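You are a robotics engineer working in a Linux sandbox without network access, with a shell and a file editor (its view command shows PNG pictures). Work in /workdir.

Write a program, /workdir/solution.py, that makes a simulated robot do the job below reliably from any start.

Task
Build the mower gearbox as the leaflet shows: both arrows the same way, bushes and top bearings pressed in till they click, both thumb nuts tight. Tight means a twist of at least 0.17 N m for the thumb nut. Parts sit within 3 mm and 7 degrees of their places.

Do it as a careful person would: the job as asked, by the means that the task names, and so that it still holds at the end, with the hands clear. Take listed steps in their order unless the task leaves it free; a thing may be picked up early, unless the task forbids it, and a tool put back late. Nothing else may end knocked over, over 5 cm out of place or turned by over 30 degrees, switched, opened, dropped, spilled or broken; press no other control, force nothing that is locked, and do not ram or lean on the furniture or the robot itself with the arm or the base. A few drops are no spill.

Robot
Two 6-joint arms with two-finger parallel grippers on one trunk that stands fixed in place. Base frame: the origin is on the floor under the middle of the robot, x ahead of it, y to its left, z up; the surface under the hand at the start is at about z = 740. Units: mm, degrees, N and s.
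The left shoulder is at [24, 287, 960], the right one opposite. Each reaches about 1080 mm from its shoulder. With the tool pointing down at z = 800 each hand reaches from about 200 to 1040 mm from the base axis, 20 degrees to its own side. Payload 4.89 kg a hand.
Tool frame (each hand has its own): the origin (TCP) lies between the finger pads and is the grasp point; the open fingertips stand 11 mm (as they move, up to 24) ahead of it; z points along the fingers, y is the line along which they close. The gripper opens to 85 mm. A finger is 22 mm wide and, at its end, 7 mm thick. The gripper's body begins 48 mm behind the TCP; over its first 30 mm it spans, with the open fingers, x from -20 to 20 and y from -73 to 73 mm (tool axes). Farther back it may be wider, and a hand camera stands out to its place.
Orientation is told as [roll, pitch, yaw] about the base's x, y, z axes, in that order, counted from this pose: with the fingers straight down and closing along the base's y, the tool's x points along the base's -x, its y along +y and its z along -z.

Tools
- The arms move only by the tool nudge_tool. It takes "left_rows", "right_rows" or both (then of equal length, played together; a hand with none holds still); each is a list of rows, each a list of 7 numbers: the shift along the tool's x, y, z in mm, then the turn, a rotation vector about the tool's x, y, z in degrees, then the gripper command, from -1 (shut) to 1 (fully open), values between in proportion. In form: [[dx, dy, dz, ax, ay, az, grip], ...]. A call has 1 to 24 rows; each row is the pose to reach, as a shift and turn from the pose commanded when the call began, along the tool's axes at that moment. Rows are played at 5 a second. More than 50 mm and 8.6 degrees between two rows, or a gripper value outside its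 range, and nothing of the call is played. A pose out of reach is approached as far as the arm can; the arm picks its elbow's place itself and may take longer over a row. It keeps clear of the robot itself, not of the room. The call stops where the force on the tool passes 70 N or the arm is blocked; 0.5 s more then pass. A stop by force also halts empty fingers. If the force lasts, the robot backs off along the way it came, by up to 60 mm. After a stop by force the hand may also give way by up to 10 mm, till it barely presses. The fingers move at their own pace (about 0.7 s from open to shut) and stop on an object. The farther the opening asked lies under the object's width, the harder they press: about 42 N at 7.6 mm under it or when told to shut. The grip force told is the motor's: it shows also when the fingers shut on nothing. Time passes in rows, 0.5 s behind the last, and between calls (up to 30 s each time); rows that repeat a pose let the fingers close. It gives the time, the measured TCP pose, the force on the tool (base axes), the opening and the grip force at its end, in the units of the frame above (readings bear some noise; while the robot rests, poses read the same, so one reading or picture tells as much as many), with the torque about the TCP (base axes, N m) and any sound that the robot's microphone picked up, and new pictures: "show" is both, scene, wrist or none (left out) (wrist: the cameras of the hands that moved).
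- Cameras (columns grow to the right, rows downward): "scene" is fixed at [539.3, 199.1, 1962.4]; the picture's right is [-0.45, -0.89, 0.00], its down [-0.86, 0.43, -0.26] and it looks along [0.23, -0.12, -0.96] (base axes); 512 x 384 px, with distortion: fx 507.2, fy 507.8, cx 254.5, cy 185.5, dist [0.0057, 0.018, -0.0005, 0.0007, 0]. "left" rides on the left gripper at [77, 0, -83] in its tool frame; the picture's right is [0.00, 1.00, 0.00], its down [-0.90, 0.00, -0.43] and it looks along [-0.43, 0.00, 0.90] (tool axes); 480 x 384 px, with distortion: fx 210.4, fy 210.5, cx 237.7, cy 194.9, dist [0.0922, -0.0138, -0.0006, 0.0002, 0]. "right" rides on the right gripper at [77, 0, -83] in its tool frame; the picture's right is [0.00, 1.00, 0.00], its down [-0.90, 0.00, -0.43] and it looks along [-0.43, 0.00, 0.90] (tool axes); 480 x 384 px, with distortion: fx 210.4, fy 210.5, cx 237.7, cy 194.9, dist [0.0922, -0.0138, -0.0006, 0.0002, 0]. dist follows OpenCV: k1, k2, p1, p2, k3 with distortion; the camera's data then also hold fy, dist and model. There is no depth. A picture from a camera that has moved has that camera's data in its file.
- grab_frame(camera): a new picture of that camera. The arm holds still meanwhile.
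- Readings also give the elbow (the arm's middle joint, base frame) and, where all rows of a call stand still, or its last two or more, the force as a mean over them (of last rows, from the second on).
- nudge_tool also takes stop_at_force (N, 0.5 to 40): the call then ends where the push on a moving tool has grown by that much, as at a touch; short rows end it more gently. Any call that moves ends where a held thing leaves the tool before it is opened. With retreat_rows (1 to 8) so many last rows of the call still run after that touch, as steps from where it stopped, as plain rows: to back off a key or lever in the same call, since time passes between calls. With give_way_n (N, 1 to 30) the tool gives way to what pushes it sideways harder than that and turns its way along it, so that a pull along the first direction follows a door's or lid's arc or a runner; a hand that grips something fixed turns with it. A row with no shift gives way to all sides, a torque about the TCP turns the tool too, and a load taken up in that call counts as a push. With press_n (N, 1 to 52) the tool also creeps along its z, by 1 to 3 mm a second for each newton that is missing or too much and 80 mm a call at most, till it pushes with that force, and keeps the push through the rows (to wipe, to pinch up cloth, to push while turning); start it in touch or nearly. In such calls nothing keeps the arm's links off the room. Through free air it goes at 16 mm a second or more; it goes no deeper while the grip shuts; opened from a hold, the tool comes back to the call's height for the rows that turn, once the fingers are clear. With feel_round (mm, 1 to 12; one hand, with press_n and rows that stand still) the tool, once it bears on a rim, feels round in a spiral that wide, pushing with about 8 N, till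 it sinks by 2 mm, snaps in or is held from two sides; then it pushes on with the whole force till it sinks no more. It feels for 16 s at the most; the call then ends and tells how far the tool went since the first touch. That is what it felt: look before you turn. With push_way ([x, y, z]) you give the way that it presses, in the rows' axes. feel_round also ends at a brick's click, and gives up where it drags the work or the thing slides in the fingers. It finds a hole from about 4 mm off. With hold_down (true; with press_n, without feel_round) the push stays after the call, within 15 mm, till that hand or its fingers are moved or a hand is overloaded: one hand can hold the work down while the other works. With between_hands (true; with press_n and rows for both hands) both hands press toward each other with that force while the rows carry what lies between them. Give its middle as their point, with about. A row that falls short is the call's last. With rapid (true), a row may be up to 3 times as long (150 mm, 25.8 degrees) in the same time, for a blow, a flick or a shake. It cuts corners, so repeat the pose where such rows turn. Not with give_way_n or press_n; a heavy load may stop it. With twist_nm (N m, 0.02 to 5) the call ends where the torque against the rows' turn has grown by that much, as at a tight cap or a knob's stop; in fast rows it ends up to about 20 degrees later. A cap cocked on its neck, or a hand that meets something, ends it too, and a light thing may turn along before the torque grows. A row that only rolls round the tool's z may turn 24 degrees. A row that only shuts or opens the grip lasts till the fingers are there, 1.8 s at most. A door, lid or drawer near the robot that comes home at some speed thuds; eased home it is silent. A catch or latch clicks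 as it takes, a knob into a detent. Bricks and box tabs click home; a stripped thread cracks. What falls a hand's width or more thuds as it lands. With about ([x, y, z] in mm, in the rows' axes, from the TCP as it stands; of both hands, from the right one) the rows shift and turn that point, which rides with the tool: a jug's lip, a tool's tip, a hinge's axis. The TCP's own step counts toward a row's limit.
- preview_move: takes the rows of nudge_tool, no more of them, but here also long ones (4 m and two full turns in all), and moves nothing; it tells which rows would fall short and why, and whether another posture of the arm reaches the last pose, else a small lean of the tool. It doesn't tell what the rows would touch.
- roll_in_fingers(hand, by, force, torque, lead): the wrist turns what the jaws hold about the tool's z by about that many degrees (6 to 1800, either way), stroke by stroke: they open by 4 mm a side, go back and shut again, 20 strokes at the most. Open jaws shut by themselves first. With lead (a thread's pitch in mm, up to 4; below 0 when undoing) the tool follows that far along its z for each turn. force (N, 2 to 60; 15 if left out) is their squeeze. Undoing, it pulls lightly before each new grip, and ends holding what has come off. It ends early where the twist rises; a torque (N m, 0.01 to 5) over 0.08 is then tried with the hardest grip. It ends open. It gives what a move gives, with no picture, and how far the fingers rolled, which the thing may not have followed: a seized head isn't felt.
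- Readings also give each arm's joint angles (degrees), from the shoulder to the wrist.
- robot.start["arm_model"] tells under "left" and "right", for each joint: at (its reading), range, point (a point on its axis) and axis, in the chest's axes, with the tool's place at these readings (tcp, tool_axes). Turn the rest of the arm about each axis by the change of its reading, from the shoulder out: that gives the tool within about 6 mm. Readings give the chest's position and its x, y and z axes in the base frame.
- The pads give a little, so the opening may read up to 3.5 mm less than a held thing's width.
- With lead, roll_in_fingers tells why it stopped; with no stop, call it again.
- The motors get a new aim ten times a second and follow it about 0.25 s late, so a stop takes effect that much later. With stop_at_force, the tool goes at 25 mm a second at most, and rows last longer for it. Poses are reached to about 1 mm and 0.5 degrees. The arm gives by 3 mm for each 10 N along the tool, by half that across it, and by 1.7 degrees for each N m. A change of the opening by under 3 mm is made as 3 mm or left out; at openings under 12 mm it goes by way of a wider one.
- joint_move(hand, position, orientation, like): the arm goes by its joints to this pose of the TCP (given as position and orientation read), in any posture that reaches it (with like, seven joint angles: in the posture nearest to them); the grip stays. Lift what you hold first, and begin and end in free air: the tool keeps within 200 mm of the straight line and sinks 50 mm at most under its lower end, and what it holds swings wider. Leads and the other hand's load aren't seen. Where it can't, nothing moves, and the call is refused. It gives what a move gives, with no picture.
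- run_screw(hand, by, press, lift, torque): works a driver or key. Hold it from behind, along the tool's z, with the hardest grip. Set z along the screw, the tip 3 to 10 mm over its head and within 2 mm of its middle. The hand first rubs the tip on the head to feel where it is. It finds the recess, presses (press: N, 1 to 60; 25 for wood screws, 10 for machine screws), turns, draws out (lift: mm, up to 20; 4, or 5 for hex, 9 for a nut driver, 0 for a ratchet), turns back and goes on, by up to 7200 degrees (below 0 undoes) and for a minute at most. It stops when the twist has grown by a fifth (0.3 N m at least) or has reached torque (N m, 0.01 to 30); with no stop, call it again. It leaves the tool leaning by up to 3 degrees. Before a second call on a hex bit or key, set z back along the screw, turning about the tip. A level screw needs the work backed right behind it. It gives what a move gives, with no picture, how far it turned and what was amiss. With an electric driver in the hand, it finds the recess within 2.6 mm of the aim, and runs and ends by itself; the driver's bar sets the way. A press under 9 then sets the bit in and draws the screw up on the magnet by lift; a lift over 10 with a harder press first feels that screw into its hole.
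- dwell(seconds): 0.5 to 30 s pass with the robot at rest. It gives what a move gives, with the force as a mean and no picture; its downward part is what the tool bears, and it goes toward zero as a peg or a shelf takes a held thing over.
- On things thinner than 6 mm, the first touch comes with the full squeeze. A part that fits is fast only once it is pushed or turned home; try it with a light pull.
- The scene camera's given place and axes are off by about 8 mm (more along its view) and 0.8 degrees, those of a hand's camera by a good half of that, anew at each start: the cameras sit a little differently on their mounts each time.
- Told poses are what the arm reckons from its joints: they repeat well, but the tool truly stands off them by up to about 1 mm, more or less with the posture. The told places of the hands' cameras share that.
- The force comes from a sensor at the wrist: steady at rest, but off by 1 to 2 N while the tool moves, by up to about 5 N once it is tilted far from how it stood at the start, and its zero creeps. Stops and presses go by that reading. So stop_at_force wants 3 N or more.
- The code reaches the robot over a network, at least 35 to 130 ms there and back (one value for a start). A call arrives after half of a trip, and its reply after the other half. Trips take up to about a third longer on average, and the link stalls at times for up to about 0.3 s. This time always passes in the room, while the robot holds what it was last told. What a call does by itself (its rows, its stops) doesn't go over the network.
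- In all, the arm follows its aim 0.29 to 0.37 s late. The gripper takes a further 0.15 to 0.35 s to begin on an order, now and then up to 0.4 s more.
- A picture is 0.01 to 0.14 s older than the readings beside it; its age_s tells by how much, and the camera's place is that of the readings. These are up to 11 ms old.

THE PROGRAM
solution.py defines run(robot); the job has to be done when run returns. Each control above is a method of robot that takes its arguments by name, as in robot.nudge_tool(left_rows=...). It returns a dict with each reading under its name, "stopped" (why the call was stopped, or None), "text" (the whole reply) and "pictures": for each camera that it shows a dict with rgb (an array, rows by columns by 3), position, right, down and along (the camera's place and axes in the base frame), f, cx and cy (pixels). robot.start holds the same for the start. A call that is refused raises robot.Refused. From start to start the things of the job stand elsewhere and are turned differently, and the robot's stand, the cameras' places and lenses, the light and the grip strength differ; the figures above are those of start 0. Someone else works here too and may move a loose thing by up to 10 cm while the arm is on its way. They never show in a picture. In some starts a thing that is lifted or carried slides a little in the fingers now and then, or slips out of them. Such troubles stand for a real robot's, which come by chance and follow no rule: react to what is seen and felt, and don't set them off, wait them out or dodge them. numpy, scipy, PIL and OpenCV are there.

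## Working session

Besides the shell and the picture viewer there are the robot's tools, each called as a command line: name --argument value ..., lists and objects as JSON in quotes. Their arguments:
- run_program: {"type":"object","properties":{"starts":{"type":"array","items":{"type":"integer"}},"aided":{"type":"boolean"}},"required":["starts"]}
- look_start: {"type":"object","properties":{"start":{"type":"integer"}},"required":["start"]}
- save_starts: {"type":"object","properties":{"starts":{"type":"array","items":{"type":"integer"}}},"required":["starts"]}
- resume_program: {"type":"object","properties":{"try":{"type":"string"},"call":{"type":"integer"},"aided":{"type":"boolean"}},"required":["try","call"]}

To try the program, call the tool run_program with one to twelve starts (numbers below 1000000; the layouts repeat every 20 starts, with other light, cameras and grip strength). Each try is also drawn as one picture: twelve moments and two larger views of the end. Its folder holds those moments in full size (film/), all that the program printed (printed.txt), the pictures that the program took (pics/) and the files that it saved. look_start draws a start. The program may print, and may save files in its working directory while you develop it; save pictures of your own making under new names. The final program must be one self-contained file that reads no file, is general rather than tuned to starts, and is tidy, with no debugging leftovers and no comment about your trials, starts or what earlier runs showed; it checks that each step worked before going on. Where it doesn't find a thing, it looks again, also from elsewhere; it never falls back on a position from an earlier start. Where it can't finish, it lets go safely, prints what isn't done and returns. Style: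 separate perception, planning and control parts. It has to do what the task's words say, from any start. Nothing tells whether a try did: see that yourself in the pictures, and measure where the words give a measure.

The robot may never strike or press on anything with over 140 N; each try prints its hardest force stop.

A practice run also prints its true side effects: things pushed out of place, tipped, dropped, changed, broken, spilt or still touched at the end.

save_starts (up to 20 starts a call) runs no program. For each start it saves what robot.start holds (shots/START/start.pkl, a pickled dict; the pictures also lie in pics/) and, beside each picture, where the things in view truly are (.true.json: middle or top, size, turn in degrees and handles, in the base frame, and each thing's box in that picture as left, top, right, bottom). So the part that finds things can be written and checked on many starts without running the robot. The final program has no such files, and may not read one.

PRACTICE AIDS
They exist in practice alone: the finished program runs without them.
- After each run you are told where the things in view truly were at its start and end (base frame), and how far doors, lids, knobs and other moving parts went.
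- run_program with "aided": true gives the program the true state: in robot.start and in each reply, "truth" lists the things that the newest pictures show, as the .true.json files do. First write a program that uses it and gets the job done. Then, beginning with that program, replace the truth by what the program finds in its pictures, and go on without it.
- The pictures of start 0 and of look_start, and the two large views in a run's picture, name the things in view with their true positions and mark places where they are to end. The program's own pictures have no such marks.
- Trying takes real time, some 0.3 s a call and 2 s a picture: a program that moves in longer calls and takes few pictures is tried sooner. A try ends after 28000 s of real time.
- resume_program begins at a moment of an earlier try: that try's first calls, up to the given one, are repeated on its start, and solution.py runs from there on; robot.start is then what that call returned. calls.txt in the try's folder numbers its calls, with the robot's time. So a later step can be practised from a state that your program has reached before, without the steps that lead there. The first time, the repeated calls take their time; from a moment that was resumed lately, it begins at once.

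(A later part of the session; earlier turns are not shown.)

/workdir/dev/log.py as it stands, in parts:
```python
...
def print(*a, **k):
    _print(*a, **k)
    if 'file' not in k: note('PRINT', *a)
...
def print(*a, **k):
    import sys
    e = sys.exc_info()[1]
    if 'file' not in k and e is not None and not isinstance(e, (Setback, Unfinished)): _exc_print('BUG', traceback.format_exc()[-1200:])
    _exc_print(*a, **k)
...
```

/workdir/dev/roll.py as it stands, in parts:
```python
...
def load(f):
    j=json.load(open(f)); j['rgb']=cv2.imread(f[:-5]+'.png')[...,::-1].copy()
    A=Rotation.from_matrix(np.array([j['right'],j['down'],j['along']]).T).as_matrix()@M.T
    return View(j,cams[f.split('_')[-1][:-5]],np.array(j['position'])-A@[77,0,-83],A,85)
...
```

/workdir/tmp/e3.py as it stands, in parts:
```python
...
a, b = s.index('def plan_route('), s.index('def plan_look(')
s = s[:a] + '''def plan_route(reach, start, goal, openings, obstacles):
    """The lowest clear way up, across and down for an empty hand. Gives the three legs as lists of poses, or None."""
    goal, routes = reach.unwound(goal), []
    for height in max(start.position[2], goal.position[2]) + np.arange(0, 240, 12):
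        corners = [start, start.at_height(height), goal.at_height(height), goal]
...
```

run_program --starts '[200,201,202,203,204,205,206,207,208,209,214,218]'

```text
start 200: the program ran to its end; ended at 1363 s after 582 calls; force stops 0; side effects: none; picture: runs/052_start200/film.png
truly, at the start (base frame, mm): gearbox base middle [877.0, -93.0, 783.0], turned 3.0 degrees; long shaft middle [873.0, 214.0, 793.0], turned -61.0 degrees; short shaft middle [893.0, 179.0, 783.0], turned -61.0 degrees; short shaft middle [912.0, 144.0, 783.0], turned -61.0 degrees; gear spacer middle [620.0, 157.0, 746.0], turned -111.0 degrees; large gear middle [759.0, 596.0, 752.0], turned -103.0 degrees; double gear middle [717.0, 454.0, 756.0], turned 126.0 degrees; small gear middle [634.0, 340.0, 750.0], turned 124.0 degrees; gearbox cover middle [918.0, -306.0, 768.0], turned 166.0 degrees; hollow dowel middle [719.0, 308.0, 751.0], turned -96.0 degrees; hollow dowel middle [979.0, 263.0, 751.0], turned -133.0 degrees; belt pulley middle [744.0, -326.0, 751.0], turned -168.0 degrees; bronze bush middle [916.0, 6.0, 749.0], turned -116.0 degrees; bronze bush middle [645.0, 90.0, 749.0], turned 92.0 degrees; bronze bush middle [741.0, 119.0, 749.0], turned 80.0 degrees; top bearing middle [736.0, -237.0, 748.0], turned 147.0 degrees
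truly, at the end (base frame, mm): gearbox base middle [749.0, -14.0, 783.0], turned 2.0 degrees; gearbox cover middle [750.0, -14.0, 786.0], turned 2.0 degrees; belt pulley middle [702.0, -17.0, 835.0], turned 18.0 degrees; top bearing middle [787.0, -13.0, 815.0], turned 145.0 degrees; top bearing middle [744.0, -15.0, 815.0], turned 1.0 degrees; thumb nut middle [657.0, -18.0, 821.0], turned -128.0 degrees; thumb nut middle [841.0, -10.0, 821.0], turned -11.0 degrees
The gearbox is built.

start 201: the program ran to its end; ended at 1383 s after 578 calls; force stops 0; side effects: none; picture: runs/052_start201/film.png
truly, at the start (base frame, mm): gearbox base middle [816.0, -38.0, 783.0], turned -87.0 degrees; long shaft middle [1012.0, 208.0, 793.0], turned -68.0 degrees; short shaft middle [1027.0, 171.0, 783.0], turned -68.0 degrees; short shaft middle [1042.0, 134.0, 783.0], turned -68.0 degrees; gear spacer middle [911.0, 318.0, 746.0], turned -6.0 degrees; large gear middle [688.0, 194.0, 752.0], turned -9.0 degrees; double gear middle [778.0, 267.0, 756.0], turned -11.0 degrees; small gear middle [816.0, 192.0, 750.0], turned 176.0 degrees; gearbox cover middle [812.0, -408.0, 768.0], turned 66.0 degrees; hollow dowel middle [998.0, -23.0, 751.0], turned -93.0 degrees; hollow dowel middle [706.0, -75.0, 751.0], turned 30.0 degrees; belt pulley middle [852.0, -239.0, 751.0], turned -13.0 degrees; bronze bush middle [846.0, 257.0, 749.0], turned -21.0 degrees; bronze bush middle [899.0, 49.0, 749.0], turned -100.0 degrees; bronze bush middle [698.0, 26.0, 749.0], turned 49.0 degrees; top bearing middle [703.0, -114.0, 748.0], turned 18.0 degrees
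truly, at the end (base frame, mm): gearbox base middle [775.0, -3.0, 783.0], turned -88.0 degrees; small gear middle [773.0, 46.0, 788.0], turned 174.0 degrees; gearbox cover middle [775.0, -3.0, 786.0], turned -88.0 degrees; belt pulley middle [773.0, 46.0, 835.0], turned -15.0 degrees; top bearing middle [775.0, 3.0, 815.0], turned -70.0 degrees; top bearing middle [776.0, -40.0, 815.0], turned 42.0 degrees; thumb nut middle [771.0, 89.0, 821.0], turned -30.0 degrees; thumb nut middle [779.0, -95.0, 821.0], turned -28.0 degrees
short shaft: the short shaft is not where it was
The gearbox is built.

start 202: the program ran to its end; ended at 1453 s after 622 calls; force stops 0; side effects: none; picture: runs/052_start202/film.png
truly, at the start (base frame, mm): gearbox base middle [932.0, -42.0, 783.0], turned 62.0 degrees; long shaft middle [930.0, 230.0, 793.0], turned -97.0 degrees; short shaft middle [925.0, 190.0, 783.0], turned -97.0 degrees; short shaft middle [920.0, 151.0, 783.0], turned -97.0 degrees; gear spacer middle [860.0, 245.0, 746.0], turned -55.0 degrees; large gear middle [689.0, 237.0, 752.0], turned 73.0 degrees; double gear middle [1046.0, 270.0, 756.0], turned -92.0 degrees; small gear middle [801.0, 184.0, 750.0], turned -154.0 degrees; gearbox cover middle [949.0, -367.0, 768.0], turned -67.0 degrees; hollow dowel middle [637.0, 117.0, 751.0], turned -95.0 degrees; hollow dowel middle [794.0, -22.0, 751.0], turned 149.0 degrees; belt pulley middle [738.0, -460.0, 751.0], turned 23.0 degrees; bronze bush middle [806.0, 262.0, 749.0], turned 129.0 degrees; bronze bush middle [794.0, 400.0, 749.0], turned 129.0 degrees; bronze bush middle [768.0, 326.0, 749.0], turned 63.0 degrees; top bearing middle [783.0, 74.0, 748.0], turned 149.0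 degrees
truly, at the end (base frame, mm): gearbox base middle [787.0, -57.0, 783.0], turned 61.0 degrees; short shaft middle [806.0, -24.0, 784.0], turned 60.0 degrees; double gear middle [784.0, -61.0, 782.0], turned -55.0 degrees; small gear middle [763.0, -99.0, 788.0], turned -148.0 degrees; gearbox cover middle [788.0, -56.0, 786.0], turned 61.0 degrees; hollow dowel middle [833.0, 24.0, 758.0], turned 154.0 degrees; belt pulley middle [764.0, -98.0, 835.0], turned 25.0 degrees; top bearing middle [785.0, -61.0, 815.0], turned -62.0 degrees; top bearing middle [806.0, -23.0, 815.0], turned -172.0 degrees; thumb nut middle [832.0, 23.0, 821.0], turned -162.0 degrees; thumb nut middle [742.0, -137.0, 821.0], turned -169.0 degrees
The gearbox is built.

start 203: the program ran to its end; ended at 1385 s after 586 calls; force stops 0; side effects: none; picture: runs/052_start203/film.png
truly, at the start (base frame, mm): gearbox base middle [844.0, -40.0, 783.0], turned -95.0 degrees; long shaft middle [941.0, 252.0, 793.0], turned -95.0 degrees; short shaft middle [938.0, 212.0, 783.0], turned -95.0 degrees; short shaft middle [934.0, 172.0, 783.0], turned -95.0 degrees; gear spacer middle [895.0, 331.0, 746.0], turned 146.0 degrees; large gear middle [687.0, 43.0, 752.0], turned -5.0 degrees; double gear middle [747.0, 241.0, 756.0], turned -25.0 degrees; small gear middle [843.0, 311.0, 750.0], turned 65.0 degrees; gearbox cover middle [927.0, -311.0, 768.0], turned -90.0 degrees; hollow dowel middle [750.0, 41.0, 751.0], turned -47.0 degrees; hollow dowel middle [873.0, 236.0, 751.0], turned 37.0 degrees; belt pulley middle [715.0, -130.0, 751.0], turned 5.0 degrees; bronze bush middle [817.0, 179.0, 749.0], turned 97.0 degrees; bronze bush middle [941.0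, 19.0, 749.0], turned 13.0 degrees; bronze bush middle [668.0, -62.0, 749.0], turned 175.0 degrees; top bearing middle [725.0, -362.0, 748.0], turned -62.0 degrees
truly, at the end (base frame, mm): gearbox base middle [773.0, -22.0, 783.0], turned -95.0 degrees; small gear middle [778.0, 27.0, 788.0], turned 64.0 degrees; gearbox cover middle [773.0, -22.0, 786.0], turned -95.0 degrees; belt pulley middle [777.0, 27.0, 835.0], turned -20.0 degrees; top bearing middle [770.0, -59.0, 815.0], turned -130.0 degrees; top bearing middle [774.0, -16.0, 815.0], turned 108.0 degrees; thumb nut middle [765.0, -113.0, 821.0], turned 172.0 degrees; thumb nut middle [782.0, 70.0, 821.0], turned -179.0 degrees
short shaft: something stands in the way of the short shaft
cover: the cover does not go right down, or a bush has popped loose under it
The gearbox is built.

start 204: the program ran to its end; ended at 1312 s after 550 calls; force stops 0; side effects: none; picture: runs/052_start204/film.png
truly, at the start (base frame, mm): gearbox base middle [898.0, -29.0, 783.0], turned -123.0 degrees; long shaft middle [895.0, 229.0, 793.0], turned -80.0 degrees; short shaft middle [902.0, 190.0, 783.0], turned -80.0 degrees; short shaft middle [909.0, 151.0, 783.0], turned -80.0 degrees; gear spacer middle [739.0, 326.0, 746.0], turned 49.0 degrees; large gear middle [718.0, -8.0, 752.0], turned -106.0 degrees; double gear middle [773.0, 248.0, 756.0], turned -157.0 degrees; small gear middle [817.0, 341.0, 750.0], turned 176.0 degrees; gearbox cover middle [867.0, -327.0, 768.0], turned -1.0 degrees; hollow dowel middle [610.0, 67.0, 751.0], turned 111.0 degrees; hollow dowel middle [933.0, 286.0, 751.0], turned -121.0 degrees; belt pulley middle [719.0, -416.0, 751.0], turned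 -100.0 degrees; bronze bush middle [991.0, 310.0, 749.0], turned 129.0 degrees; bronze bush middle [741.0, 446.0, 749.0], turned 53.0 degrees; bronze bush middle [665.0, 75.0, 749.0], turned -54.0 degrees; top bearing middle [654.0, -401.0, 748.0], turned 104.0 degrees
truly, at the end (base frame, mm): gearbox base middle [735.0, 19.0, 783.0], turned -124.0 degrees; gearbox cover middle [736.0, 18.0, 786.0], turned -123.0 degrees; belt pulley middle [762.0, 59.0, 835.0], turned 73.0 degrees; top bearing middle [715.0, -13.0, 815.0], turned 141.0 degrees; top bearing middle [739.0, 23.0, 815.0], turned 0.0 degrees; thumb nut middle [684.0, -58.0, 821.0], turned 77.0 degrees; thumb nut middle [787.0, 95.0, 821.0], turned 35.0 degrees
The gearbox is built.

start 205: the program ran to its end; ended at 1431 s after 590 calls; force stops 0; side effects: none; picture: runs/052_start205/film.png
truly, at the start (base frame, mm): gearbox base middle [814.0, -8.0, 783.0], turned 179.0 degrees; long shaft middle [920.0, 190.0, 793.0], turned -90.0 degrees; short shaft middle [920.0, 150.0, 783.0], turned -90.0 degrees; short shaft middle [920.0, 110.0, 783.0], turned -90.0 degrees; gear spacer middle [995.0, 64.0, 746.0], turned -126.0 degrees; large gear middle [973.0, 314.0, 752.0], turned -176.0 degrees; double gear middle [721.0, 319.0, 756.0], turned 128.0 degrees; small gear middle [1007.0, 164.0, 750.0], turned 40.0 degrees; gearbox cover middle [828.0, -316.0, 768.0], turned 92.0 degrees; hollow dowel middle [859.0, -106.0, 751.0], turned -15.0 degrees; hollow dowel middle [907.0, -196.0, 751.0], turned 40.0 degrees; belt pulley middle [746.0, -539.0, 751.0], turned 74.0 degrees; bronze bush middle [677.0, -245.0, 749.0], turned 150.0 degrees; bronze bush middle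 [894.0, 274.0, 749.0], turned 79.0 degrees; bronze bush middle [744.0, 96.0, 749.0], turned 70.0 degrees; top bearing middle [929.0, -255.0, 748.0], turned -19.0 degrees
truly, at the end (base frame, mm): gearbox base middle [742.0, -6.0, 783.0], turned 179.0 degrees; small gear middle [791.0, -7.0, 788.0], turned 94.0 degrees; gearbox cover middle [742.0, -6.0, 786.0], turned 179.0 degrees; belt pulley middle [792.0, -6.0, 835.0], turned -103.0 degrees; top bearing middle [748.0, -6.0, 815.0], turned 177.0 degrees; top bearing middle [705.0, -5.0, 815.0], turned 108.0 degrees; thumb nut middle [834.0, -7.0, 821.0], turned -168.0 degrees; thumb nut middle [650.0, -5.0, 821.0], turned -8.0 degrees
The gearbox is built.

start 206: the program ran to its end; ended at 1350 s after 548 calls; force stops 0; side effects: none; picture: runs/052_start206/film.png
truly, at the start (base frame, mm): gearbox base middle [838.0, -52.0, 783.0], turned -79.0 degrees; long shaft middle [955.0, 204.0, 793.0], turned -118.0 degrees; short shaft middle [936.0, 169.0, 783.0], turned -118.0 degrees; short shaft middle [918.0, 133.0, 783.0], turned -118.0 degrees; gear spacer middle [866.0, 319.0, 746.0], turned -118.0 degrees; large gear middle [722.0, 378.0, 752.0], turned -86.0 degrees; double gear middle [888.0, 400.0, 756.0], turned -97.0 degrees; small gear middle [639.0, 282.0, 750.0], turned 118.0 degrees; gearbox cover middle [933.0, -335.0, 768.0], turned 115.0 degrees; hollow dowel middle [806.0, 219.0, 751.0], turned -22.0 degrees; hollow dowel middle [976.0, -45.0, 751.0], turned 76.0 degrees; belt pulley middle [692.0, -54.0, 751.0], turned 64.0 degrees; bronze bush middle [733.0, 223.0, 749.0], turned -163.0 degrees; bronze bush middle [983.0, -112.0, 749.0], turned 142.0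 degrees; bronze bush middle [621.0, 86.0, 749.0], turned 105.0 degrees; top bearing middle [696.0, -168.0, 748.0], turned -24.0 degrees
truly, at the end (base frame, mm): gearbox base middle [749.0, -19.0, 783.0], turned -79.0 degrees; small gear middle [740.0, 29.0, 788.0], turned 123.0 degrees; gearbox cover middle [748.0, -19.0, 786.0], turned -79.0 degrees; belt pulley middle [739.0, 29.0, 835.0], turned 5.0 degrees; top bearing middle [756.0, -55.0, 815.0], turned 172.0 degrees; top bearing middle [747.0, -13.0, 815.0], turned -153.0 degrees; thumb nut middle [767.0, -109.0, 821.0], turned 109.0 degrees; thumb nut middle [730.0, 71.0, 821.0], turned -139.0 degrees
The gearbox is built.

start 207: the program ran to its end; ended at 1304 s after 539 calls; force stops 0; side effects: none; picture: runs/052_start207/film.png
truly, at the start (base frame, mm): gearbox base middle [770.0, 81.0, 783.0], turned -38.0 degrees; long shaft middle [914.0, 445.0, 793.0], turned -85.0 degrees; short shaft middle [917.0, 405.0, 783.0], turned -85.0 degrees; short shaft middle [920.0, 365.0, 783.0], turned -85.0 degrees; gear spacer middle [649.0, 275.0, 746.0], turned -81.0 degrees; large gear middle [758.0, 475.0, 752.0], turned -99.0 degrees; double gear middle [811.0, 267.0, 756.0], turned 44.0 degrees; small gear middle [687.0, 535.0, 750.0], turned -88.0 degrees; gearbox cover middle [979.0, -221.0, 768.0], turned -10.0 degrees; hollow dowel middle [692.0, 347.0, 751.0], turned -114.0 degrees; hollow dowel middle [678.0, 237.0, 751.0], turned 67.0 degrees; belt pulley middle [746.0, -151.0, 751.0], turned -9.0 degrees; bronze bush middle [943.0, 284.0, 749.0], turned 56.0 degrees; bronze bush middle [895.0, 662.0, 749.0], turned -129.0 degrees; bronze bush middle [925.0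, 108.0, 749.0], turned -82.0 degrees; top bearing middle [869.0, -117.0, 748.0], turned 0.0 degrees
truly, at the end (base frame, mm): gearbox base middle [753.0, 81.0, 783.0], turned -39.0 degrees; small gear middle [715.0, 112.0, 788.0], turned -89.0 degrees; gearbox cover middle [754.0, 80.0, 786.0], turned -39.0 degrees; belt pulley middle [715.0, 111.0, 835.0], turned -13.0 degrees; top bearing middle [749.0, 84.0, 815.0], turned -5.0 degrees; top bearing middle [783.0, 57.0, 815.0], turned 98.0 degrees; thumb nut middle [825.0, 24.0, 821.0], turned 141.0 degrees; thumb nut middle [681.0, 138.0, 821.0], turned 56.0 degrees; shaft rack middle [917.0, 405.0, 754.0], turned -85.0 degrees
The gearbox is built.

start 208: the program ran to its end; ended at 1445 s after 579 calls; force stops 0; side effects: none; picture: runs/052_start208/film.png
truly, at the start (base frame, mm): gearbox base middle [822.0, 45.0, 783.0], turned -87.0 degrees; long shaft middle [886.0, 313.0, 793.0], turned -111.0 degrees; short shaft middle [872.0, 275.0, 783.0], turned -111.0 degrees; short shaft middle [857.0, 238.0, 783.0], turned -111.0 degrees; gear spacer middle [982.0, 274.0, 746.0], turned 105.0 degrees; large gear middle [927.0, 438.0, 752.0], turned 180.0 degrees; double gear middle [664.0, 446.0, 756.0], turned 87.0 degrees; small gear middle [710.0, 339.0, 750.0], turned -174.0 degrees; gearbox cover middle [940.0, -306.0, 768.0], turned -68.0 degrees; hollow dowel middle [683.0, 287.0, 751.0], turned 48.0 degrees; hollow dowel middle [801.0, 210.0, 751.0], turned -11.0 degrees; belt pulley middle [647.0, -140.0, 751.0], turned -31.0 degrees; bronze bush middle [715.0, 171.0, 749.0], turned 176.0 degrees; bronze bush middle [966.0, -8.0, 749.0], turned -173.0 degrees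; bronze bush middle [651.0, 226.0, 749.0], turned -121.0 degrees; top bearing middle [728.0, 4.0, 748.0], turned -150.0 degrees
truly, at the end (base frame, mm): gearbox base middle [773.0, 20.0, 783.0], turned -87.0 degrees; gearbox cover middle [773.0, 20.0, 786.0], turned -86.0 degrees; belt pulley middle [770.0, 70.0, 835.0], turned 159.0 degrees; top bearing middle [773.0, 26.0, 815.0], turned 109.0 degrees; top bearing middle [775.0, -17.0, 815.0], turned 86.0 degrees; thumb nut middle [778.0, -72.0, 821.0], turned 21.0 degrees; thumb nut middle [768.0, 112.0, 821.0], turned 76.0 degrees
The gearbox is built.

start 209: the program ran to its end; ended at 1325 s after 526 calls; force stops 0; side effects: none; picture: runs/052_start209/film.png
truly, at the start (base frame, mm): gearbox base middle [819.0, -157.0, 783.0], turned -176.0 degrees; long shaft middle [824.0, 90.0, 793.0], turned -71.0 degrees; short shaft middle [837.0, 53.0, 783.0], turned -71.0 degrees; short shaft middle [850.0, 15.0, 783.0], turned -71.0 degrees; gear spacer middle [740.0, 33.0, 746.0], turned -143.0 degrees; large gear middle [936.0, 138.0, 752.0], turned -86.0 degrees; double gear middle [636.0, 257.0, 756.0], turned -78.0 degrees; small gear middle [726.0, 150.0, 750.0], turned -110.0 degrees; gearbox cover middle [967.0, -412.0, 768.0], turned -78.0 degrees; hollow dowel middle [729.0, -247.0, 751.0], turned 97.0 degrees; hollow dowel middle [891.0, -43.0, 751.0], turned 167.0 degrees; belt pulley middle [689.0, -334.0, 751.0], turned -68.0 degrees; bronze bush middle [703.0, -43.0, 749.0], turned -90.0 degrees; bronze bush middle [835.0, 169.0, 749.0], turned 41.0 degrees; bronze bush middle [711.0, 348.0, 749.0], turned -84.0 degrees; top bearing middle [982.0, -65.0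, 748.0], turned -145.0 degrees
truly, at the end (base frame, mm): gearbox base middle [819.0, -156.0, 783.0], turned -176.0 degrees; large gear middle [782.0, -158.0, 778.0], turned 4.0 degrees; gearbox cover middle [818.0, -156.0, 786.0], turned -176.0 degrees; belt pulley middle [868.0, -152.0, 835.0], turned 91.0 degrees; top bearing middle [781.0, -159.0, 815.0], turned 173.0 degrees; top bearing middle [824.0, -155.0, 815.0], turned -32.0 degrees; thumb nut middle [727.0, -163.0, 821.0], turned -36.0 degrees; thumb nut middle [911.0, -150.0, 821.0], turned -145.0 degrees
The gearbox is built.

start 214: the program ran to its end; ended at 1581 s after 677 calls; force stops 0; side effects: none; picture: runs/052_start214/film.png
truly, at the start (base frame, mm): gearbox base middle [870.0, 33.0, 783.0], turned -91.0 degrees; long shaft middle [919.0, 283.0, 793.0], turned -113.0 degrees; short shaft middle [904.0, 246.0, 783.0], turned -113.0 degrees; short shaft middle [888.0, 209.0, 783.0], turned -113.0 degrees; gear spacer middle [796.0, 308.0, 746.0], turned -152.0 degrees; large gear middle [815.0, 428.0, 752.0], turned -91.0 degrees; double gear middle [907.0, 376.0, 756.0], turned 152.0 degrees; small gear middle [624.0, 173.0, 750.0], turned -130.0 degrees; gearbox cover middle [942.0, -335.0, 768.0], turned 144.0 degrees; hollow dowel middle [613.0, 444.0, 751.0], turned -40.0 degrees; hollow dowel middle [698.0, 26.0, 751.0], turned -104.0 degrees; belt pulley middle [735.0, -151.0, 751.0], turned 84.0 degrees; bronze bush middle [1012.0, 125.0, 749.0], turned -37.0 degrees; bronze bush middle [690.0, 308.0, 749.0], turned -121.0 degrees; bronze bush middle [760.0, 351.0, 749.0], turned 92.0 degrees; top bearing middle [920.0, -143.0, 748.0], turned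 -63.0 degrees
truly, at the end (base frame, mm): gearbox base middle [771.0, 17.0, 783.0], turned -91.0 degrees; small gear middle [773.0, 65.0, 788.0], turned -123.0 degrees; gearbox cover middle [772.0, 16.0, 786.0], turned -92.0 degrees; belt pulley middle [774.0, 64.0, 835.0], turned -126.0 degrees; top bearing middle [772.0, 22.0, 815.0], turned 155.0 degrees; top bearing middle [771.0, -21.0, 815.0], turned 93.0 degrees; thumb nut middle [774.0, 109.0, 821.0], turned -171.0 degrees; thumb nut middle [769.0, -75.0, 821.0], turned -87.0 degrees
bush: the fingers did not find the bush
bush: the bush is not where it was
cover: the cover does not go right down, or a bush has popped loose under it
The gearbox is built.

start 218: the program ran to its end; ended at 1352 s after 577 calls; force stops 0; side effects: none; picture: runs/052_start218/film.png
truly, at the start (base frame, mm): gearbox base middle [830.0, 50.0, 783.0], turned -90.0 degrees; long shaft middle [896.0, 365.0, 793.0], turned -91.0 degrees; short shaft middle [895.0, 325.0, 783.0], turned -91.0 degrees; short shaft middle [895.0, 285.0, 783.0], turned -91.0 degrees; gear spacer middle [728.0, 106.0, 746.0], turned 170.0 degrees; large gear middle [662.0, 167.0, 752.0], turned 154.0 degrees; double gear middle [752.0, 528.0, 756.0], turned 175.0 degrees; small gear middle [1040.0, 393.0, 750.0], turned 60.0 degrees; gearbox cover middle [942.0, -216.0, 768.0], turned 134.0 degrees; hollow dowel middle [686.0, 540.0, 751.0], turned -72.0 degrees; hollow dowel middle [963.0, 203.0, 751.0], turned -131.0 degrees; belt pulley middle [683.0, -249.0, 751.0], turned 70.0 degrees; bronze bush middle [763.0, 253.0, 749.0], turned 44.0 degrees; bronze bush middle [953.0, 85.0, 749.0], turned -22.0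 degrees; bronze bush middle [823.0, 257.0, 749.0], turned 126.0 degrees; top bearing middle [724.0, -56.0, 748.0], turned -40.0 degrees
truly, at the end (base frame, mm): gearbox base middle [779.0, 8.0, 783.0], turned -90.0 degrees; small gear middle [779.0, 57.0, 788.0], turned -7.0 degrees; gearbox cover middle [778.0, 8.0, 786.0], turned -91.0 degrees; belt pulley middle [779.0, 56.0, 835.0], turned 162.0 degrees; top bearing middle [779.0, 14.0, 815.0], turned -125.0 degrees; top bearing middle [778.0, -29.0, 815.0], turned -163.0 degrees; thumb nut middle [779.0, 100.0, 821.0], turned -104.0 degrees; thumb nut middle [778.0, -84.0, 821.0], turned -178.0 degrees
pulley: the pulley has slipped out of the fingers
The gearbox is built.
```

```bash
cd /workdir; md5sum solution.py runs/052_start200/solution.py; cat > dev/endcheck.py <<'E'
import glob,cv2,numpy as np
ims=[]
for d in sorted(glob.glob('runs/052_start*')):
    f=sorted(glob.glob(d+'/film/*.png'))[-1]; im=cv2.imread(f); h=cv2.cvtColor(im,cv2.COLOR_BGR2HSV)
    m=(((h[...,0]<6)|(h[...,0]>174))&(h[...,1]>140)&(h[...,2]>50)).astype(np.uint8)
    m=cv2.morphologyEx(m,cv2.MORPH_CLOSE,np.ones((9,9),np.uint8))
    k,l,st,c=cv2.connectedComponentsWithStats(m); i=1+np.argmax(st[1:,4]); u,v=map(int,c[i])
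    p=cv2.copyMakeBorder(im,70,70,70,70,0)[v:v+140,u:u+140]; p=cv2.resize(p,(420,420),interpolation=cv2.INTER_CUBIC)
    cv2.putText(p,d[-3:],(5,22),0,.7,(0,255,255),2); ims.append(p)
cv2.imwrite('tmp/ends.png',np.vstack([np.hstack(ims[i:i+4]) for i in range(0,12,4)]))
# true end places, copied from the run's report: base (x, y, yaw), cover (x, y, yaw), pulley, two bearings, two nuts
T={200:((749,-14,2),(750,-14,2),(702,-17),(787,-13),(744,-15),(657,-18),(841,-10)),
201:((775,-3,-88),(775,-3,-88),(773,46),(775,3),(776,-40),(771,89),(779,-95)),
202:((787,-57,61),(788,-56,61),(764,-98),(785,-61),(806,-23),(832,23),(742,-137)),
203:((773,-22,-95),(773,-22,-95),(777,27),(770,-59),(774,-16),(765,-113),(782,70)),
204:((735,19,-124),(736,18,-123),(762,59),(715,-13),(739,23),(684,-58),(787,95)),
205:((742,-6,179),(742,-6,179),(792,-6),(748,-6),(705,-5),(834,-7),(650,-5)),
206:((749,-19,-79),(748,-19,-79),(739,29),(756,-55),(747,-13),(767,-109),(730,71)),
207:((753,81,-39),(754,80,-39),(715,111),(749,84),(783,57),(825,24),(681,138)),
208:((773,20,-87),(773,20,-86),(770,70),(773,26),(775,-17),(778,-72),(768,112)),
209:((819,-156,-176),(818,-156,-176),(868,-152),(781,-159),(824,-155),(727,-163),(911,-150)),
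214:((771,17,-91),(772,16,-92),(774,64),(772,22),(771,-21),(774,109),(769,-75)),
218:((779,8,-90),(778,8,-91),(779,56),(779,14),(778,-29),(779,100),(778,-84))}
for s,(b,c,*r) in T.items():
    a=np.radians(b[2]); places=np.array(b[:2])+np.array([0,-49.125,-6,37.125,-92.25,92.25])[:,None]*[np.cos(a),np.sin(a)]
    print(s,'cover turn',c[2]-b[2],'off',[round(float(np.linalg.norm(places-p[:2],axis=1).min()),1) for p in (c,*r)])
E
python3 dev/endcheck.py
```

```text
b6c1778d29dfa31611b8939c37f22dc1  solution.py
b6c1778d29dfa31611b8939c37f22dc1  runs/052_start200/solution.py
200 cover turn 0 off [1.0, 2.5, 0.9, 1.3, 0.8, 0.8]
201 cover turn 0 off [0.0, 0.3, 0.2, 0.3, 0.8, 0.8]
202 cover turn 0 off [1.4, 2.1, 1.5, 1.8, 0.7, 0.7]
203 cover turn 0 off [0.0, 0.3, 0.2, 0.5, 0.9, 1.0]
204 cover turn 1 off [1.4, 0.9, 1.4, 1.2, 0.8, 0.6]
205 cover turn 0 off [0.0, 1.2, 0.1, 0.4, 0.7, 0.7]
206 cover turn 0 off [1.0, 0.7, 0.5, 0.9, 0.7, 1.5]
207 cover turn 0 off [1.4, 0.9, 1.0, 1.3, 1.1, 1.1]
208 cover turn 1 off [0.0, 1.0, 0.3, 0.1, 0.2, 0.2]
209 cover turn 0 off [1.0, 0.6, 1.0, 1.1, 0.6, 0.4]
214 cover turn -1 off [1.4, 3.0, 1.3, 1.1, 1.4, 0.5]
218 cover turn -1 off [1.0, 1.1, 0.0, 1.0, 0.2, 1.0]
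```

View /workdir/tmp/ends.png

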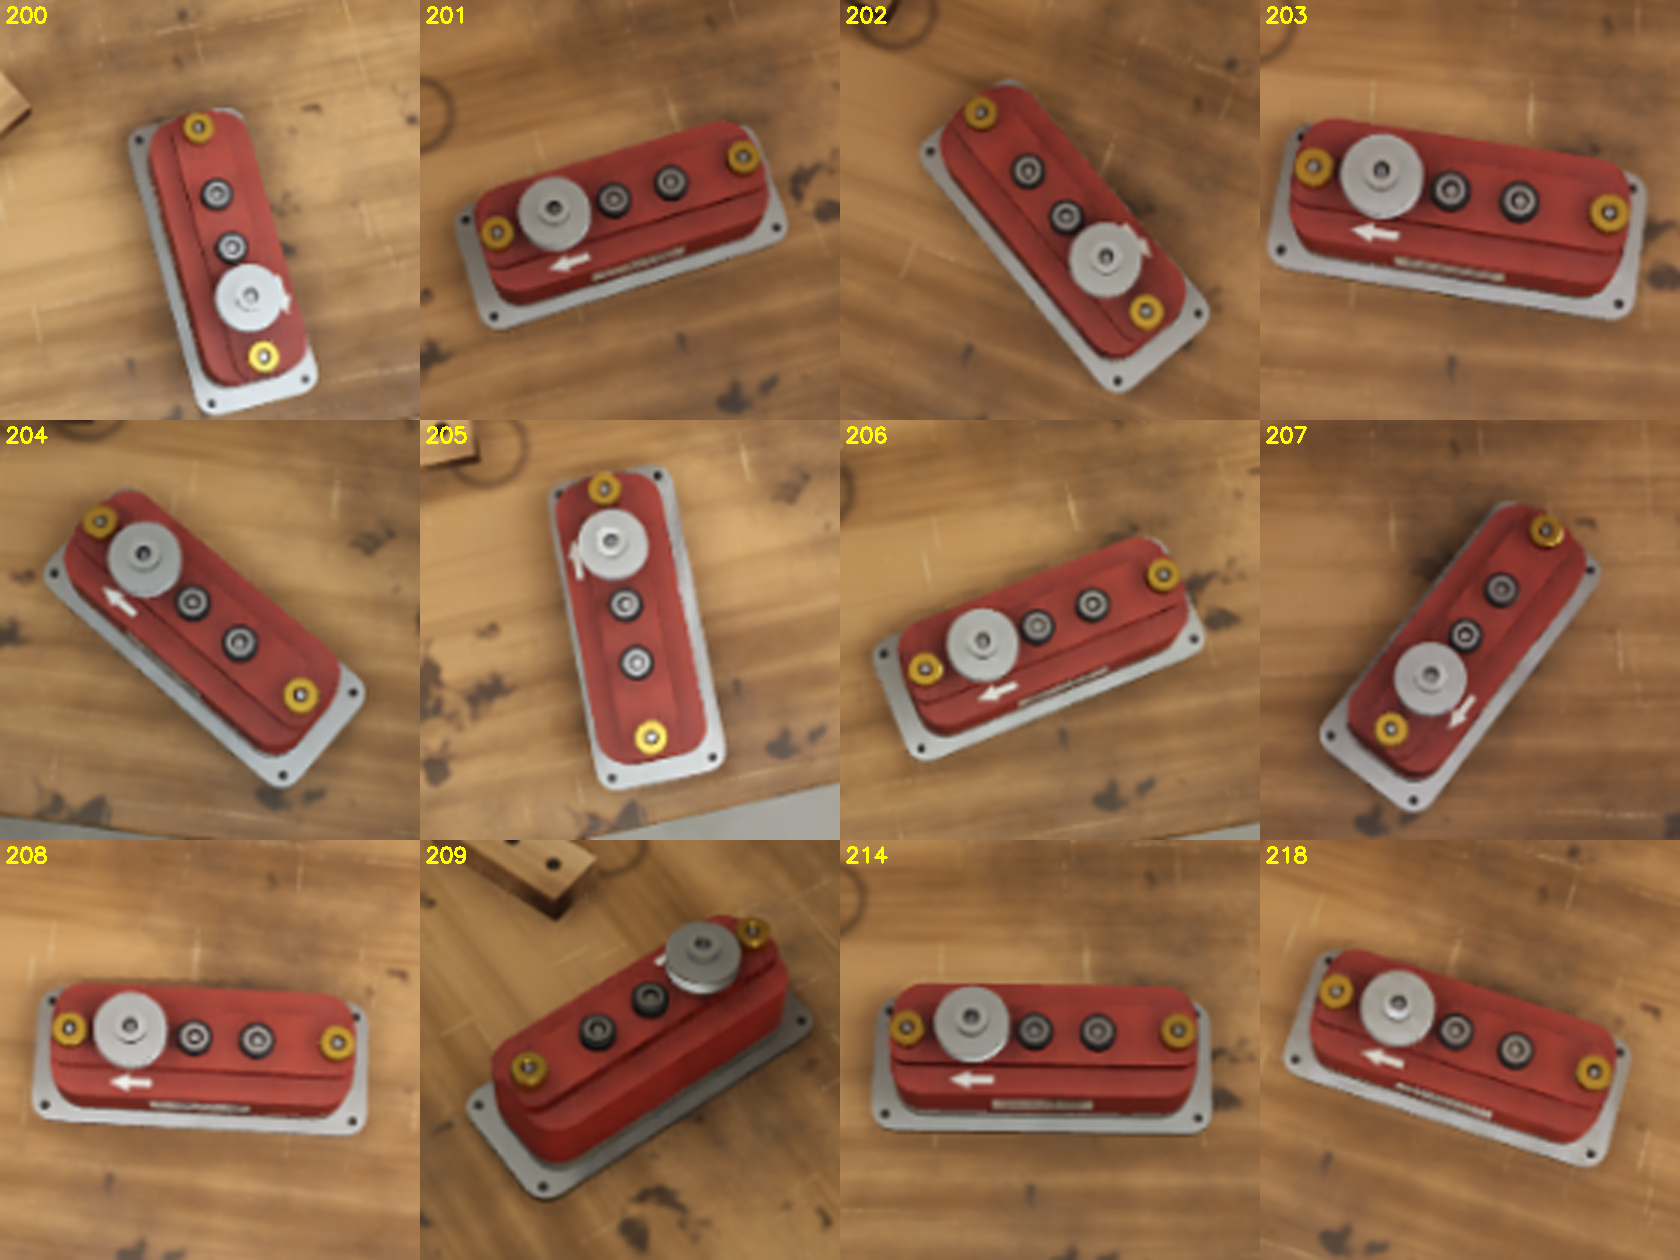

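```bash
cd /workdir; ls shots | head -3; python3 - <<'E'
import json,glob
f=sorted(glob.glob('shots/*/pics/*scene*.true.json'))[0]
j=json.load(open(f)); print(json.dumps(j)[:900])
E
ls runs/052_start214; cat runs/052_start214/printed.txt | head; tail -3 runs/052_start214/calls.txt; sed -n 84,130p src/05_kit.py; ls runs | tail -70 | tr '\n' ' '
```

```text
0
1
10
{"time_s": 0.0, "things": [{"name": "gearbox base", "centre": [877.0, -93.0, 783.0], "size": [244.0, 100.0, 87.0], "yaw": 3.0, "tilt": 0, "foot_top_z": [740.0, 827.0], "box": [255, 99, 333, 193]}, {"name": "long shaft", "centre": [873.0, 214.0, 793.0], "size": [10.0, 10.0, 94.0], "yaw": -61.0, "tilt": 0, "foot_top_z": [746.0, 840.0], "box": [177, 185, 185, 198]}, {"name": "short shaft", "centre": [893.0, 179.0, 783.0], "size": [10.0, 10.0, 74.0], "yaw": -61.0, "tilt": 0, "foot_top_z": [746.0, 820.0], "box": [189, 175, 195, 185]}, {"name": "short shaft", "centre": [912.0, 144.0, 783.0], "size": [10.0, 10.0, 74.0], "yaw": -61.0, "tilt": 0, "foot_top_z": [746.0, 820.0], "box": [199, 161, 204, 171]}, {"name": "gear spacer", "centre": [620.0, 157.0, 746.0], "size": [18.0, 17.0, 12.0], "yaw": -111.0, "tilt": 0, "foot_top_z": [740.0, 752.0], "box": [246, 276, 254, 285]}, {"name": "large gear", 
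calls.txt
film
film.png
pics
printed.txt
solution.py
bush: the fingers did not find the bush
bush: the bush is not where it was
cover: the cover does not go right down, or a bush has popped loose under it
The gearbox is built.
675 1575.8 s nudge_tool
676 1576.9 s nudge_tool
677 1581.0 s nudge_tool
@dataclass(frozen=True, eq=False)
class Seat:
    """Where a part belongs, along the base. Heights are those of its foot over the bench."""
    kind: Shape
    along: float
    height: float
    entries: tuple        # where it meets a hole or a pin on its way down
    teeth: float = 0.0    # where its teeth meet those of its neighbour
    snaps: bool = False


BUSH_SEATS = [Seat(BUSH, along, 8, (DECK_TOP,), snaps=True) for along in HOLES]
DOWEL_SEATS = [Seat(DOWEL, along, 7, (STUD_TOP, DECK_TOP)) for along in STUDS]
SHAFT_SEATS = [Seat(kind, along, 7, (26,)) for kind, along in zip((LONG_SHAFT, SHORT_SHAFT, SHORT_SHAFT), HOLES)]
GEAR_SEATS = [Seat(SPACER, HOLES[0], 26, (101,)), Seat(LARGE_GEAR, HOLES[2], 26, (81,)),
              Seat(DOUBLE_GEAR, HOLES[1], 26, (81,), teeth=35.7), Seat(SMALL_GEAR, HOLES[0], 38, (101,), teeth=47.7)]
COVER_SEAT = Seat(COVER, BODY_MIDDLE, DECK_TOP, (101, STUD_TOP, 29))
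NUT_SEATS = [Seat(NUT, along, 74, (STUD_TOP,)) for along in STUDS]
BEARING_SEATS = [Seat(BEARING, along, 66, (top, 74), snaps=True) for along, top in zip(HOLES, (101, 81, 81))]
PULLEY_SEAT = Seat(PULLEY, HOLES[0], 82, (101,))
SEATS = BUSH_SEATS + DOWEL_SEATS + SHAFT_SEATS + GEAR_SEATS + NUT_SEATS + BEARING_SEATS + [PULLEY_SEAT]
THREAD_START, THREAD_PITCH = 81.4, 1.25


030_start6 030_start7 030_start8 030_start9 031_start12 031_start13 032_start100 032_start101 032_start102 032_start103 032_start104 032_start105 032_start106 032_start107 032_start108 032_start109 033_start106 034_start106 035_start106 036_start106 037_start106 038_start106 039_start106 040_start106 041_start106 042_start106 043_start106 044_start106 045_start106 046_start106 047_start106 048_start106 049_start106 049_start110 050_start111 050_start112 050_start113 050_start114 050_start115 050_start116 050_start117 050_start118 050_start119 050_start130 050_start142 050_start146 051_start118 051_start120 051_start121 051_start122 051_start123 051_start124 051_start125 051_start127 051_start128 051_start129 051_start138 051_start146 052_start200 052_start201 052_start202 052_start203 052_start204 052_start205 052_start206 052_start207 052_start208 052_start209 052_start214 052_start218 
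```

View /workdir/start0/pics/000_scene.png

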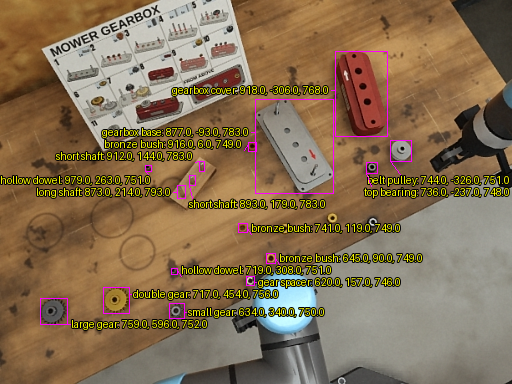

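```bash
cd /workdir; sed -n 1,200p src/12_base.py | grep -v '^$' | cut -c1-150; grep -n "def locate_part" -A26 src/14_parts.py
```

```text
# ----------------------------------------------------------------------------------------------
# Perception: the base, the cover and the cameras' mounts
# ----------------------------------------------------------------------------------------------
@dataclass(frozen=True)
class Frame:
    """The place and heading of a thing that stands level."""
    place: np.ndarray
    yaw: float
    @cached_property
    def axes(self):
        return attitude(self.yaw)
    def point(self, along, across=0.0, height=0.0):
        return self.place + self.axes @ [along, across, height]
    def local(self, points):
        return (points - self.place) @ self.axes
    def world(self, points):
        return points @ self.axes.T + self.place
    def moved(self, shift):
        return Frame(self.place + shift, self.yaw)
def beside(points, frame, half):
    """The level distance of points from the oblong of the base or the cover."""
    return np.linalg.norm(np.maximum(np.abs(frame.local(points)[..., :2] - [BODY_MIDDLE, 0]) - half, 0), axis=-1)
def level_pose(values):
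    return values[:3], attitude(values[3])
def arrow_outline(tail, across, z, sign):
    corners = [(0, -2.5), (17, -2.5), (17, -6.2), (30, 0), (17, 6.2), (17, 2.5), (0, 2.5)]
    return Outline.polygon([(tail + x, across + y) for x, y in corners], z, sign, 3.0)
def straight_sides(half_length, half_width, corner, z, spacing=5.0):
    """The straight stretches round a rounded rectangle about the body's middle, counter-clockwise."""
    a, b, m = half_length, half_width, BODY_MIDDLE
    ends = [((m - a + corner, -b), (m + a - corner, -b)), ((m + a, corner - b), (m + a, b - corner)),
            ((m + a - corner, b), (m - a + corner, b)), ((m - a, b - corner), (m - a, corner - b))]
    return Outline.join([Outline.line((*p, z), (*q, z), 0, spacing) for p, q in ends])
def facing_away(outline, eye):
    """The stretches of a counter-clockwise top edge whose side wall the eye cannot see."""
    return outline.only((np.cross(outline.tangents, UP) * (eye - outline.points)).sum(1) < 0)
def hidden_by_block(points, eye, half_width, top):
    """Which points lie behind the gearbox's body, if that is so wide and reaches up to top."""
    heights = np.linspace(points[:, 2] + 0.5, top, 8)
    on_ray = points + ((heights - points[:, 2]) / (eye[2] - points[:, 2]))[..., None] * (eye - points)
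    corner = np.maximum(np.abs(on_ray[..., :2] - [BODY_MIDDLE, 0]) - [106 - 22, half_width - 22], 0)
    return (np.linalg.norm(corner, axis=-1) < 23).any(0) & (points[:, 2] < top - 1)
def open_holes(z, shaft_radius, stud_radius, taken):
    return ([Outline.circle((x, 0, z), shaft_radius, 1) for x in HOLES if x not in taken]
            + [Outline.circle((x, 0, z), stud_radius, 1, 20) for x in STUDS if x not in taken])
def base_outline(eye, taken=(), covered=False):
    """The base's edges as seen from eye, in its own frame, without the holes that are taken."""
    dots = [Outline.circle((BODY_MIDDLE + x, y, FLANGE_TOP), 3.25, 1, 14) for x in (-112.2, 112.2) for y in (-39.1, 39.1)]
    edges = dots + [facing_away(straight_sides(122, 50, 16, FLANGE_TOP), eye)]
    if not covered:
        edges += [arrow_outline(28.3, 24.0, DECK_TOP, 1)] + open_holes(DECK_TOP, 7.8, 6.25, taken)
    outline = Outline.join(edges)
    return outline.only(~hidden_by_block(outline.points, eye, 40, DECK_TOP + covered * COVER_SHOULDER))
def cover_outline(eye, taken=()):
    """The cover's edges as seen from eye, in its own frame, without the holes that are taken."""
    edges = [straight_sides(106, 21, 16, COVER_TOP), facing_away(straight_sides(106, 40, 30, COVER_SHOULDER), eye),
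             arrow_outline(29.0, 30.3, COVER_SHOULDER, -1)]
    outline = Outline.join(edges + open_holes(COVER_TOP, 9.3, 5.4, taken))
    return outline.only(~hidden_by_block(outline.points, eye, 21, COVER_TOP))
def locate_body(views, outline_from, guess, spread=4.0, swing=2.0, heights=(0.0,)):
    """Finds the base or the cover within so many mm and degrees of a guess. Gives its frame and the fit."""
    for blur, step, turn in ((2.5, 2.5, 2.0), (1.0, 1.0, 0.7)):
        shifts, options = level_grid(spread, step), []
        for height, yaw in itertools.product(heights, guess.yaw + turn * np.arange(-round(swing / turn), round(swing / turn) + 1)):
            frame = Frame(guess.place + height * UP, yaw)
            scores = sum(match(view, outline_from(frame.local(view.eye)).placed(frame.place, frame.axes), shifts, blur) for view in views)
            options.append((scores.max(), Frame(frame.place + shifts[scores.argmax()], yaw)))
        guess = max(options, key=lambda option: option[0])[1]
        spread, swing, heights = min(spread, 3.0), min(swing, 1.4), (0.0,) if len(heights) == 1 else (-2.0, 0.0, 2.0)
    fit = fit_outline(views, lambda view, _: outline_from(guess.local(view.eye)), level_pose,
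                      [*guess.place, guess.yaw], [5, 5, 1 if len(heights) == 1 else 5, 5])
    return Frame(fit.values[:3], fit.values[3]), fit
def track_body(view, outline_from, guess):
    """Measures the base or the cover that should be about at the guess. Gives its frame, or None."""
    fits = []
    for spread, swing in ((1.0, 0.5), (4.0, 2.0), (25.0, 12.0)):
        fits.append(locate_body([view], outline_from, guess, spread, swing))
        if fits[-1][1].share > 0.6:
            break
    frame, fit = max(fits, key=lambda pair: pair[1].share)
    return Frame(np.r_[frame.place[:2], guess.place[2]], frame.yaw) if fit.share > 0.48 and fit.count > 50 else None
class Chart:
    """A tint that pictures show, laid out over the bench and averaged over those pictures."""
    STEP = 3.0
    XS, YS = np.arange(500.0, 1230.0, STEP), np.arange(-820.0, 820.0, STEP)
    def __init__(self, views, tint, z, speck=0):
        """With speck, only what stands out within a square of so many cells is kept."""
        points = np.stack(np.broadcast_arrays(self.XS[:, None], self.YS[None], z), -1)
        total, weights = np.zeros(points.shape[:2]), np.zeros(points.shape[:2])
        for view in views:
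            steep = (view.eye[2] - z) / np.linalg.norm(points - view.eye, axis=-1)
            near, layer = steep > 0.55, np.zeros(steep.shape, np.float32)
            pixels = view.project(points[near])
            layer[near] = tint(view.hues(pixels))
            if speck:
                layer = cv2.morphologyEx(layer, cv2.MORPH_TOPHAT, np.ones((speck, speck), np.uint8))
            weight = view.clear(pixels) * steep[near] ** (2 if speck else 6)
            total[near] += weight * layer[near]
            weights[near] += weight
        self.seen = weights > 1e-3
        self.values = (total / (weights + (0.5 if speck else 1e-6))).astype(np.float32)
    def places(self, chosen):
        rows, columns = np.nonzero(chosen)
        return np.c_[self.XS[rows], self.YS[columns]]
    def peaks(self, count, blur=0.8):
        """The places on the bench under the chart's highest spots."""
        scores = cv2.GaussianBlur(self.values, (0, 0), blur)
        chosen = (scores == maximum_filter(scores, 5)) & (scores > 0.03) & (self.XS[:, None] > BENCH_FRONT)
        return [np.r_[place, BENCH_Z] for place in self.places(chosen)[np.argsort(-scores[chosen])[:count]]]
    def oblongs(self, half_length, half_width, count=3):
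        """The middles and headings where the chart is most like a lone oblong of this size."""
        signed = np.where(self.seen, self.values - 0.5, 0).astype(np.float32)
        line = np.arange(-50, 51) * self.STEP
        yaws, scores = np.arange(0.0, 180.0, 4.0), []
        for yaw in yaws:
            x, y = line[:, None], line[None]
            c, s, _ = heading(yaw)
            outside = np.maximum(np.abs(c * x + s * y) - half_length, np.abs(c * y - s * x) - half_width)
            inner, rim = outside < 0, (outside > 6) & (outside < 20)
            scores.append(cv2.filter2D(signed, -1, (inner / inner.sum() - rim / rim.sum()).astype(np.float32), borderType=cv2.BORDER_CONSTANT))
        best, turned = np.max(scores, 0), np.argmax(scores, 0)
        rows, columns = np.nonzero((best == maximum_filter(best, 31)) & (best > 0.4))
        order = np.argsort(-best[rows, columns])[:count]
        return [(np.array([self.XS[r], self.YS[c], BENCH_Z]), yaws[turned[r, c]]) for r, c in zip(rows[order], columns[order])]
def greyness(hues):
    return np.clip((hues[..., 1] - 0.17) / 0.2, 0, 1)
def shine(hues):
    """Like greyness, but it takes in steel that mirrors some of the wood."""
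    return np.clip((hues[..., 1] - 0.05) / 0.3, 0, 1)
def redness(hues):
    return np.clip((hues[..., 0] - 0.25) / 0.2, 0, 1)
def learn_wood(views):
    """Takes the commonest hue of a camera's pictures of the bench as that of the wood."""
    camera = views[0].camera
    hues = np.concatenate([view.hues(np.argwhere(view.mask.T)[::7]) for view in views]) + camera.wood
    warmth = hues[:, 0] - hues[:, 1]
    camera.wood = np.median(hues[warmth > 0.6 * np.percentile(warmth, 75)], 0)
def best_views(views, point, count):
    """The views that show a point most squarely."""
    seeing = [view for view in views if view.sees(point + level_grid(40, 20)).mean() > 0.5]
    return sorted(seeing, key=lambda view: apart(view.eye, point))[:count]
def find_body(views, outline_from, tint, level, half_size, heights=(0.0,)):
    """Searches pictures of the bench for the base or the cover, by colour first and then by its edges."""
    found = []
    for middle, yaw in Chart(views, tint, BENCH_Z + level).oblongs(*half_size):
        for view, turn in itertools.product(best_views(views, middle, 2), (yaw, yaw + 180)):
            guess = Frame(middle - BODY_MIDDLE * heading(turn), turn)
            found.append(locate_body([view], outline_from, guess, 20.0, 6.0, heights))
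        if any(fit.share > 0.6 for _, fit in found):
            break
    found = [(frame, fit) for frame, fit in found if fit.share > 0.45 and fit.count > 70]
    return max(found, key=lambda pair: pair[1].count)[0] if found else None
50:def locate_part(view, kind, guess, spread):
51-    """Finds an upright part within so many mm of a guess at its foot. Gives the foot, or None."""
52-    face = face_outline(kind)
53-    for blur, step in ((1.5, 1.0), (0.8, 0.4)):
54-        shifts = level_grid(spread, step)
55-        guess, spread = guess + shifts[match(view, face.placed(guess), shifts, blur).argmax()], 1.6
56-    fit = fit_outline([view], lambda *_: face, lambda values: (np.r_[values, guess[2]], np.eye(3)), guess[:2], [3, 3], (1.25, 1.0))
57-    foot = np.r_[fit.values, guess[2]]
58-    agreement = match(view, face.placed(foot), np.zeros((1, 3)), 0.8)[0] / len(face.points)
59-    return foot if agreement > 0.4 and agreement + weigh([view], Part(kind, foot), level_grid(1, 0.5), 0.8).score > 1.25 else None
60-
61-
62-class Overhead:
63-    """A picture laid out on a level, one cell to the mm, where circles on that level can be searched for."""
64-
65-    def __init__(self, view, z):
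66-        half = round(1.15 * (view.eye[2] - z))
67-        line = np.arange(-half, half + 1.0)
68-        self.points = np.stack(np.broadcast_arrays(view.eye[0] + line[:, None], view.eye[1] + line[None], z), -1)
69-        self.pixels = view.project(self.points)
70-        self.edges = edge_field(view.sample(view.tones(), self.pixels), 0.8) * view.clear(self.pixels)[..., None]
71-
72-    def circles(self, radius, dark=False):
73-        """Per cell, how much the picture shows a circle round it (up to 1), or else a dark disc."""
74-        line = np.arange(-int(radius) - 2, int(radius) + 3.0)
75-        x, y = np.meshgrid(line, line)
76-        band, angle = np.exp(-0.5 * ((np.hypot(x, y) - radius) / 0.6) ** 2), np.arctan2(y, x) * (1 if dark else 2)
```

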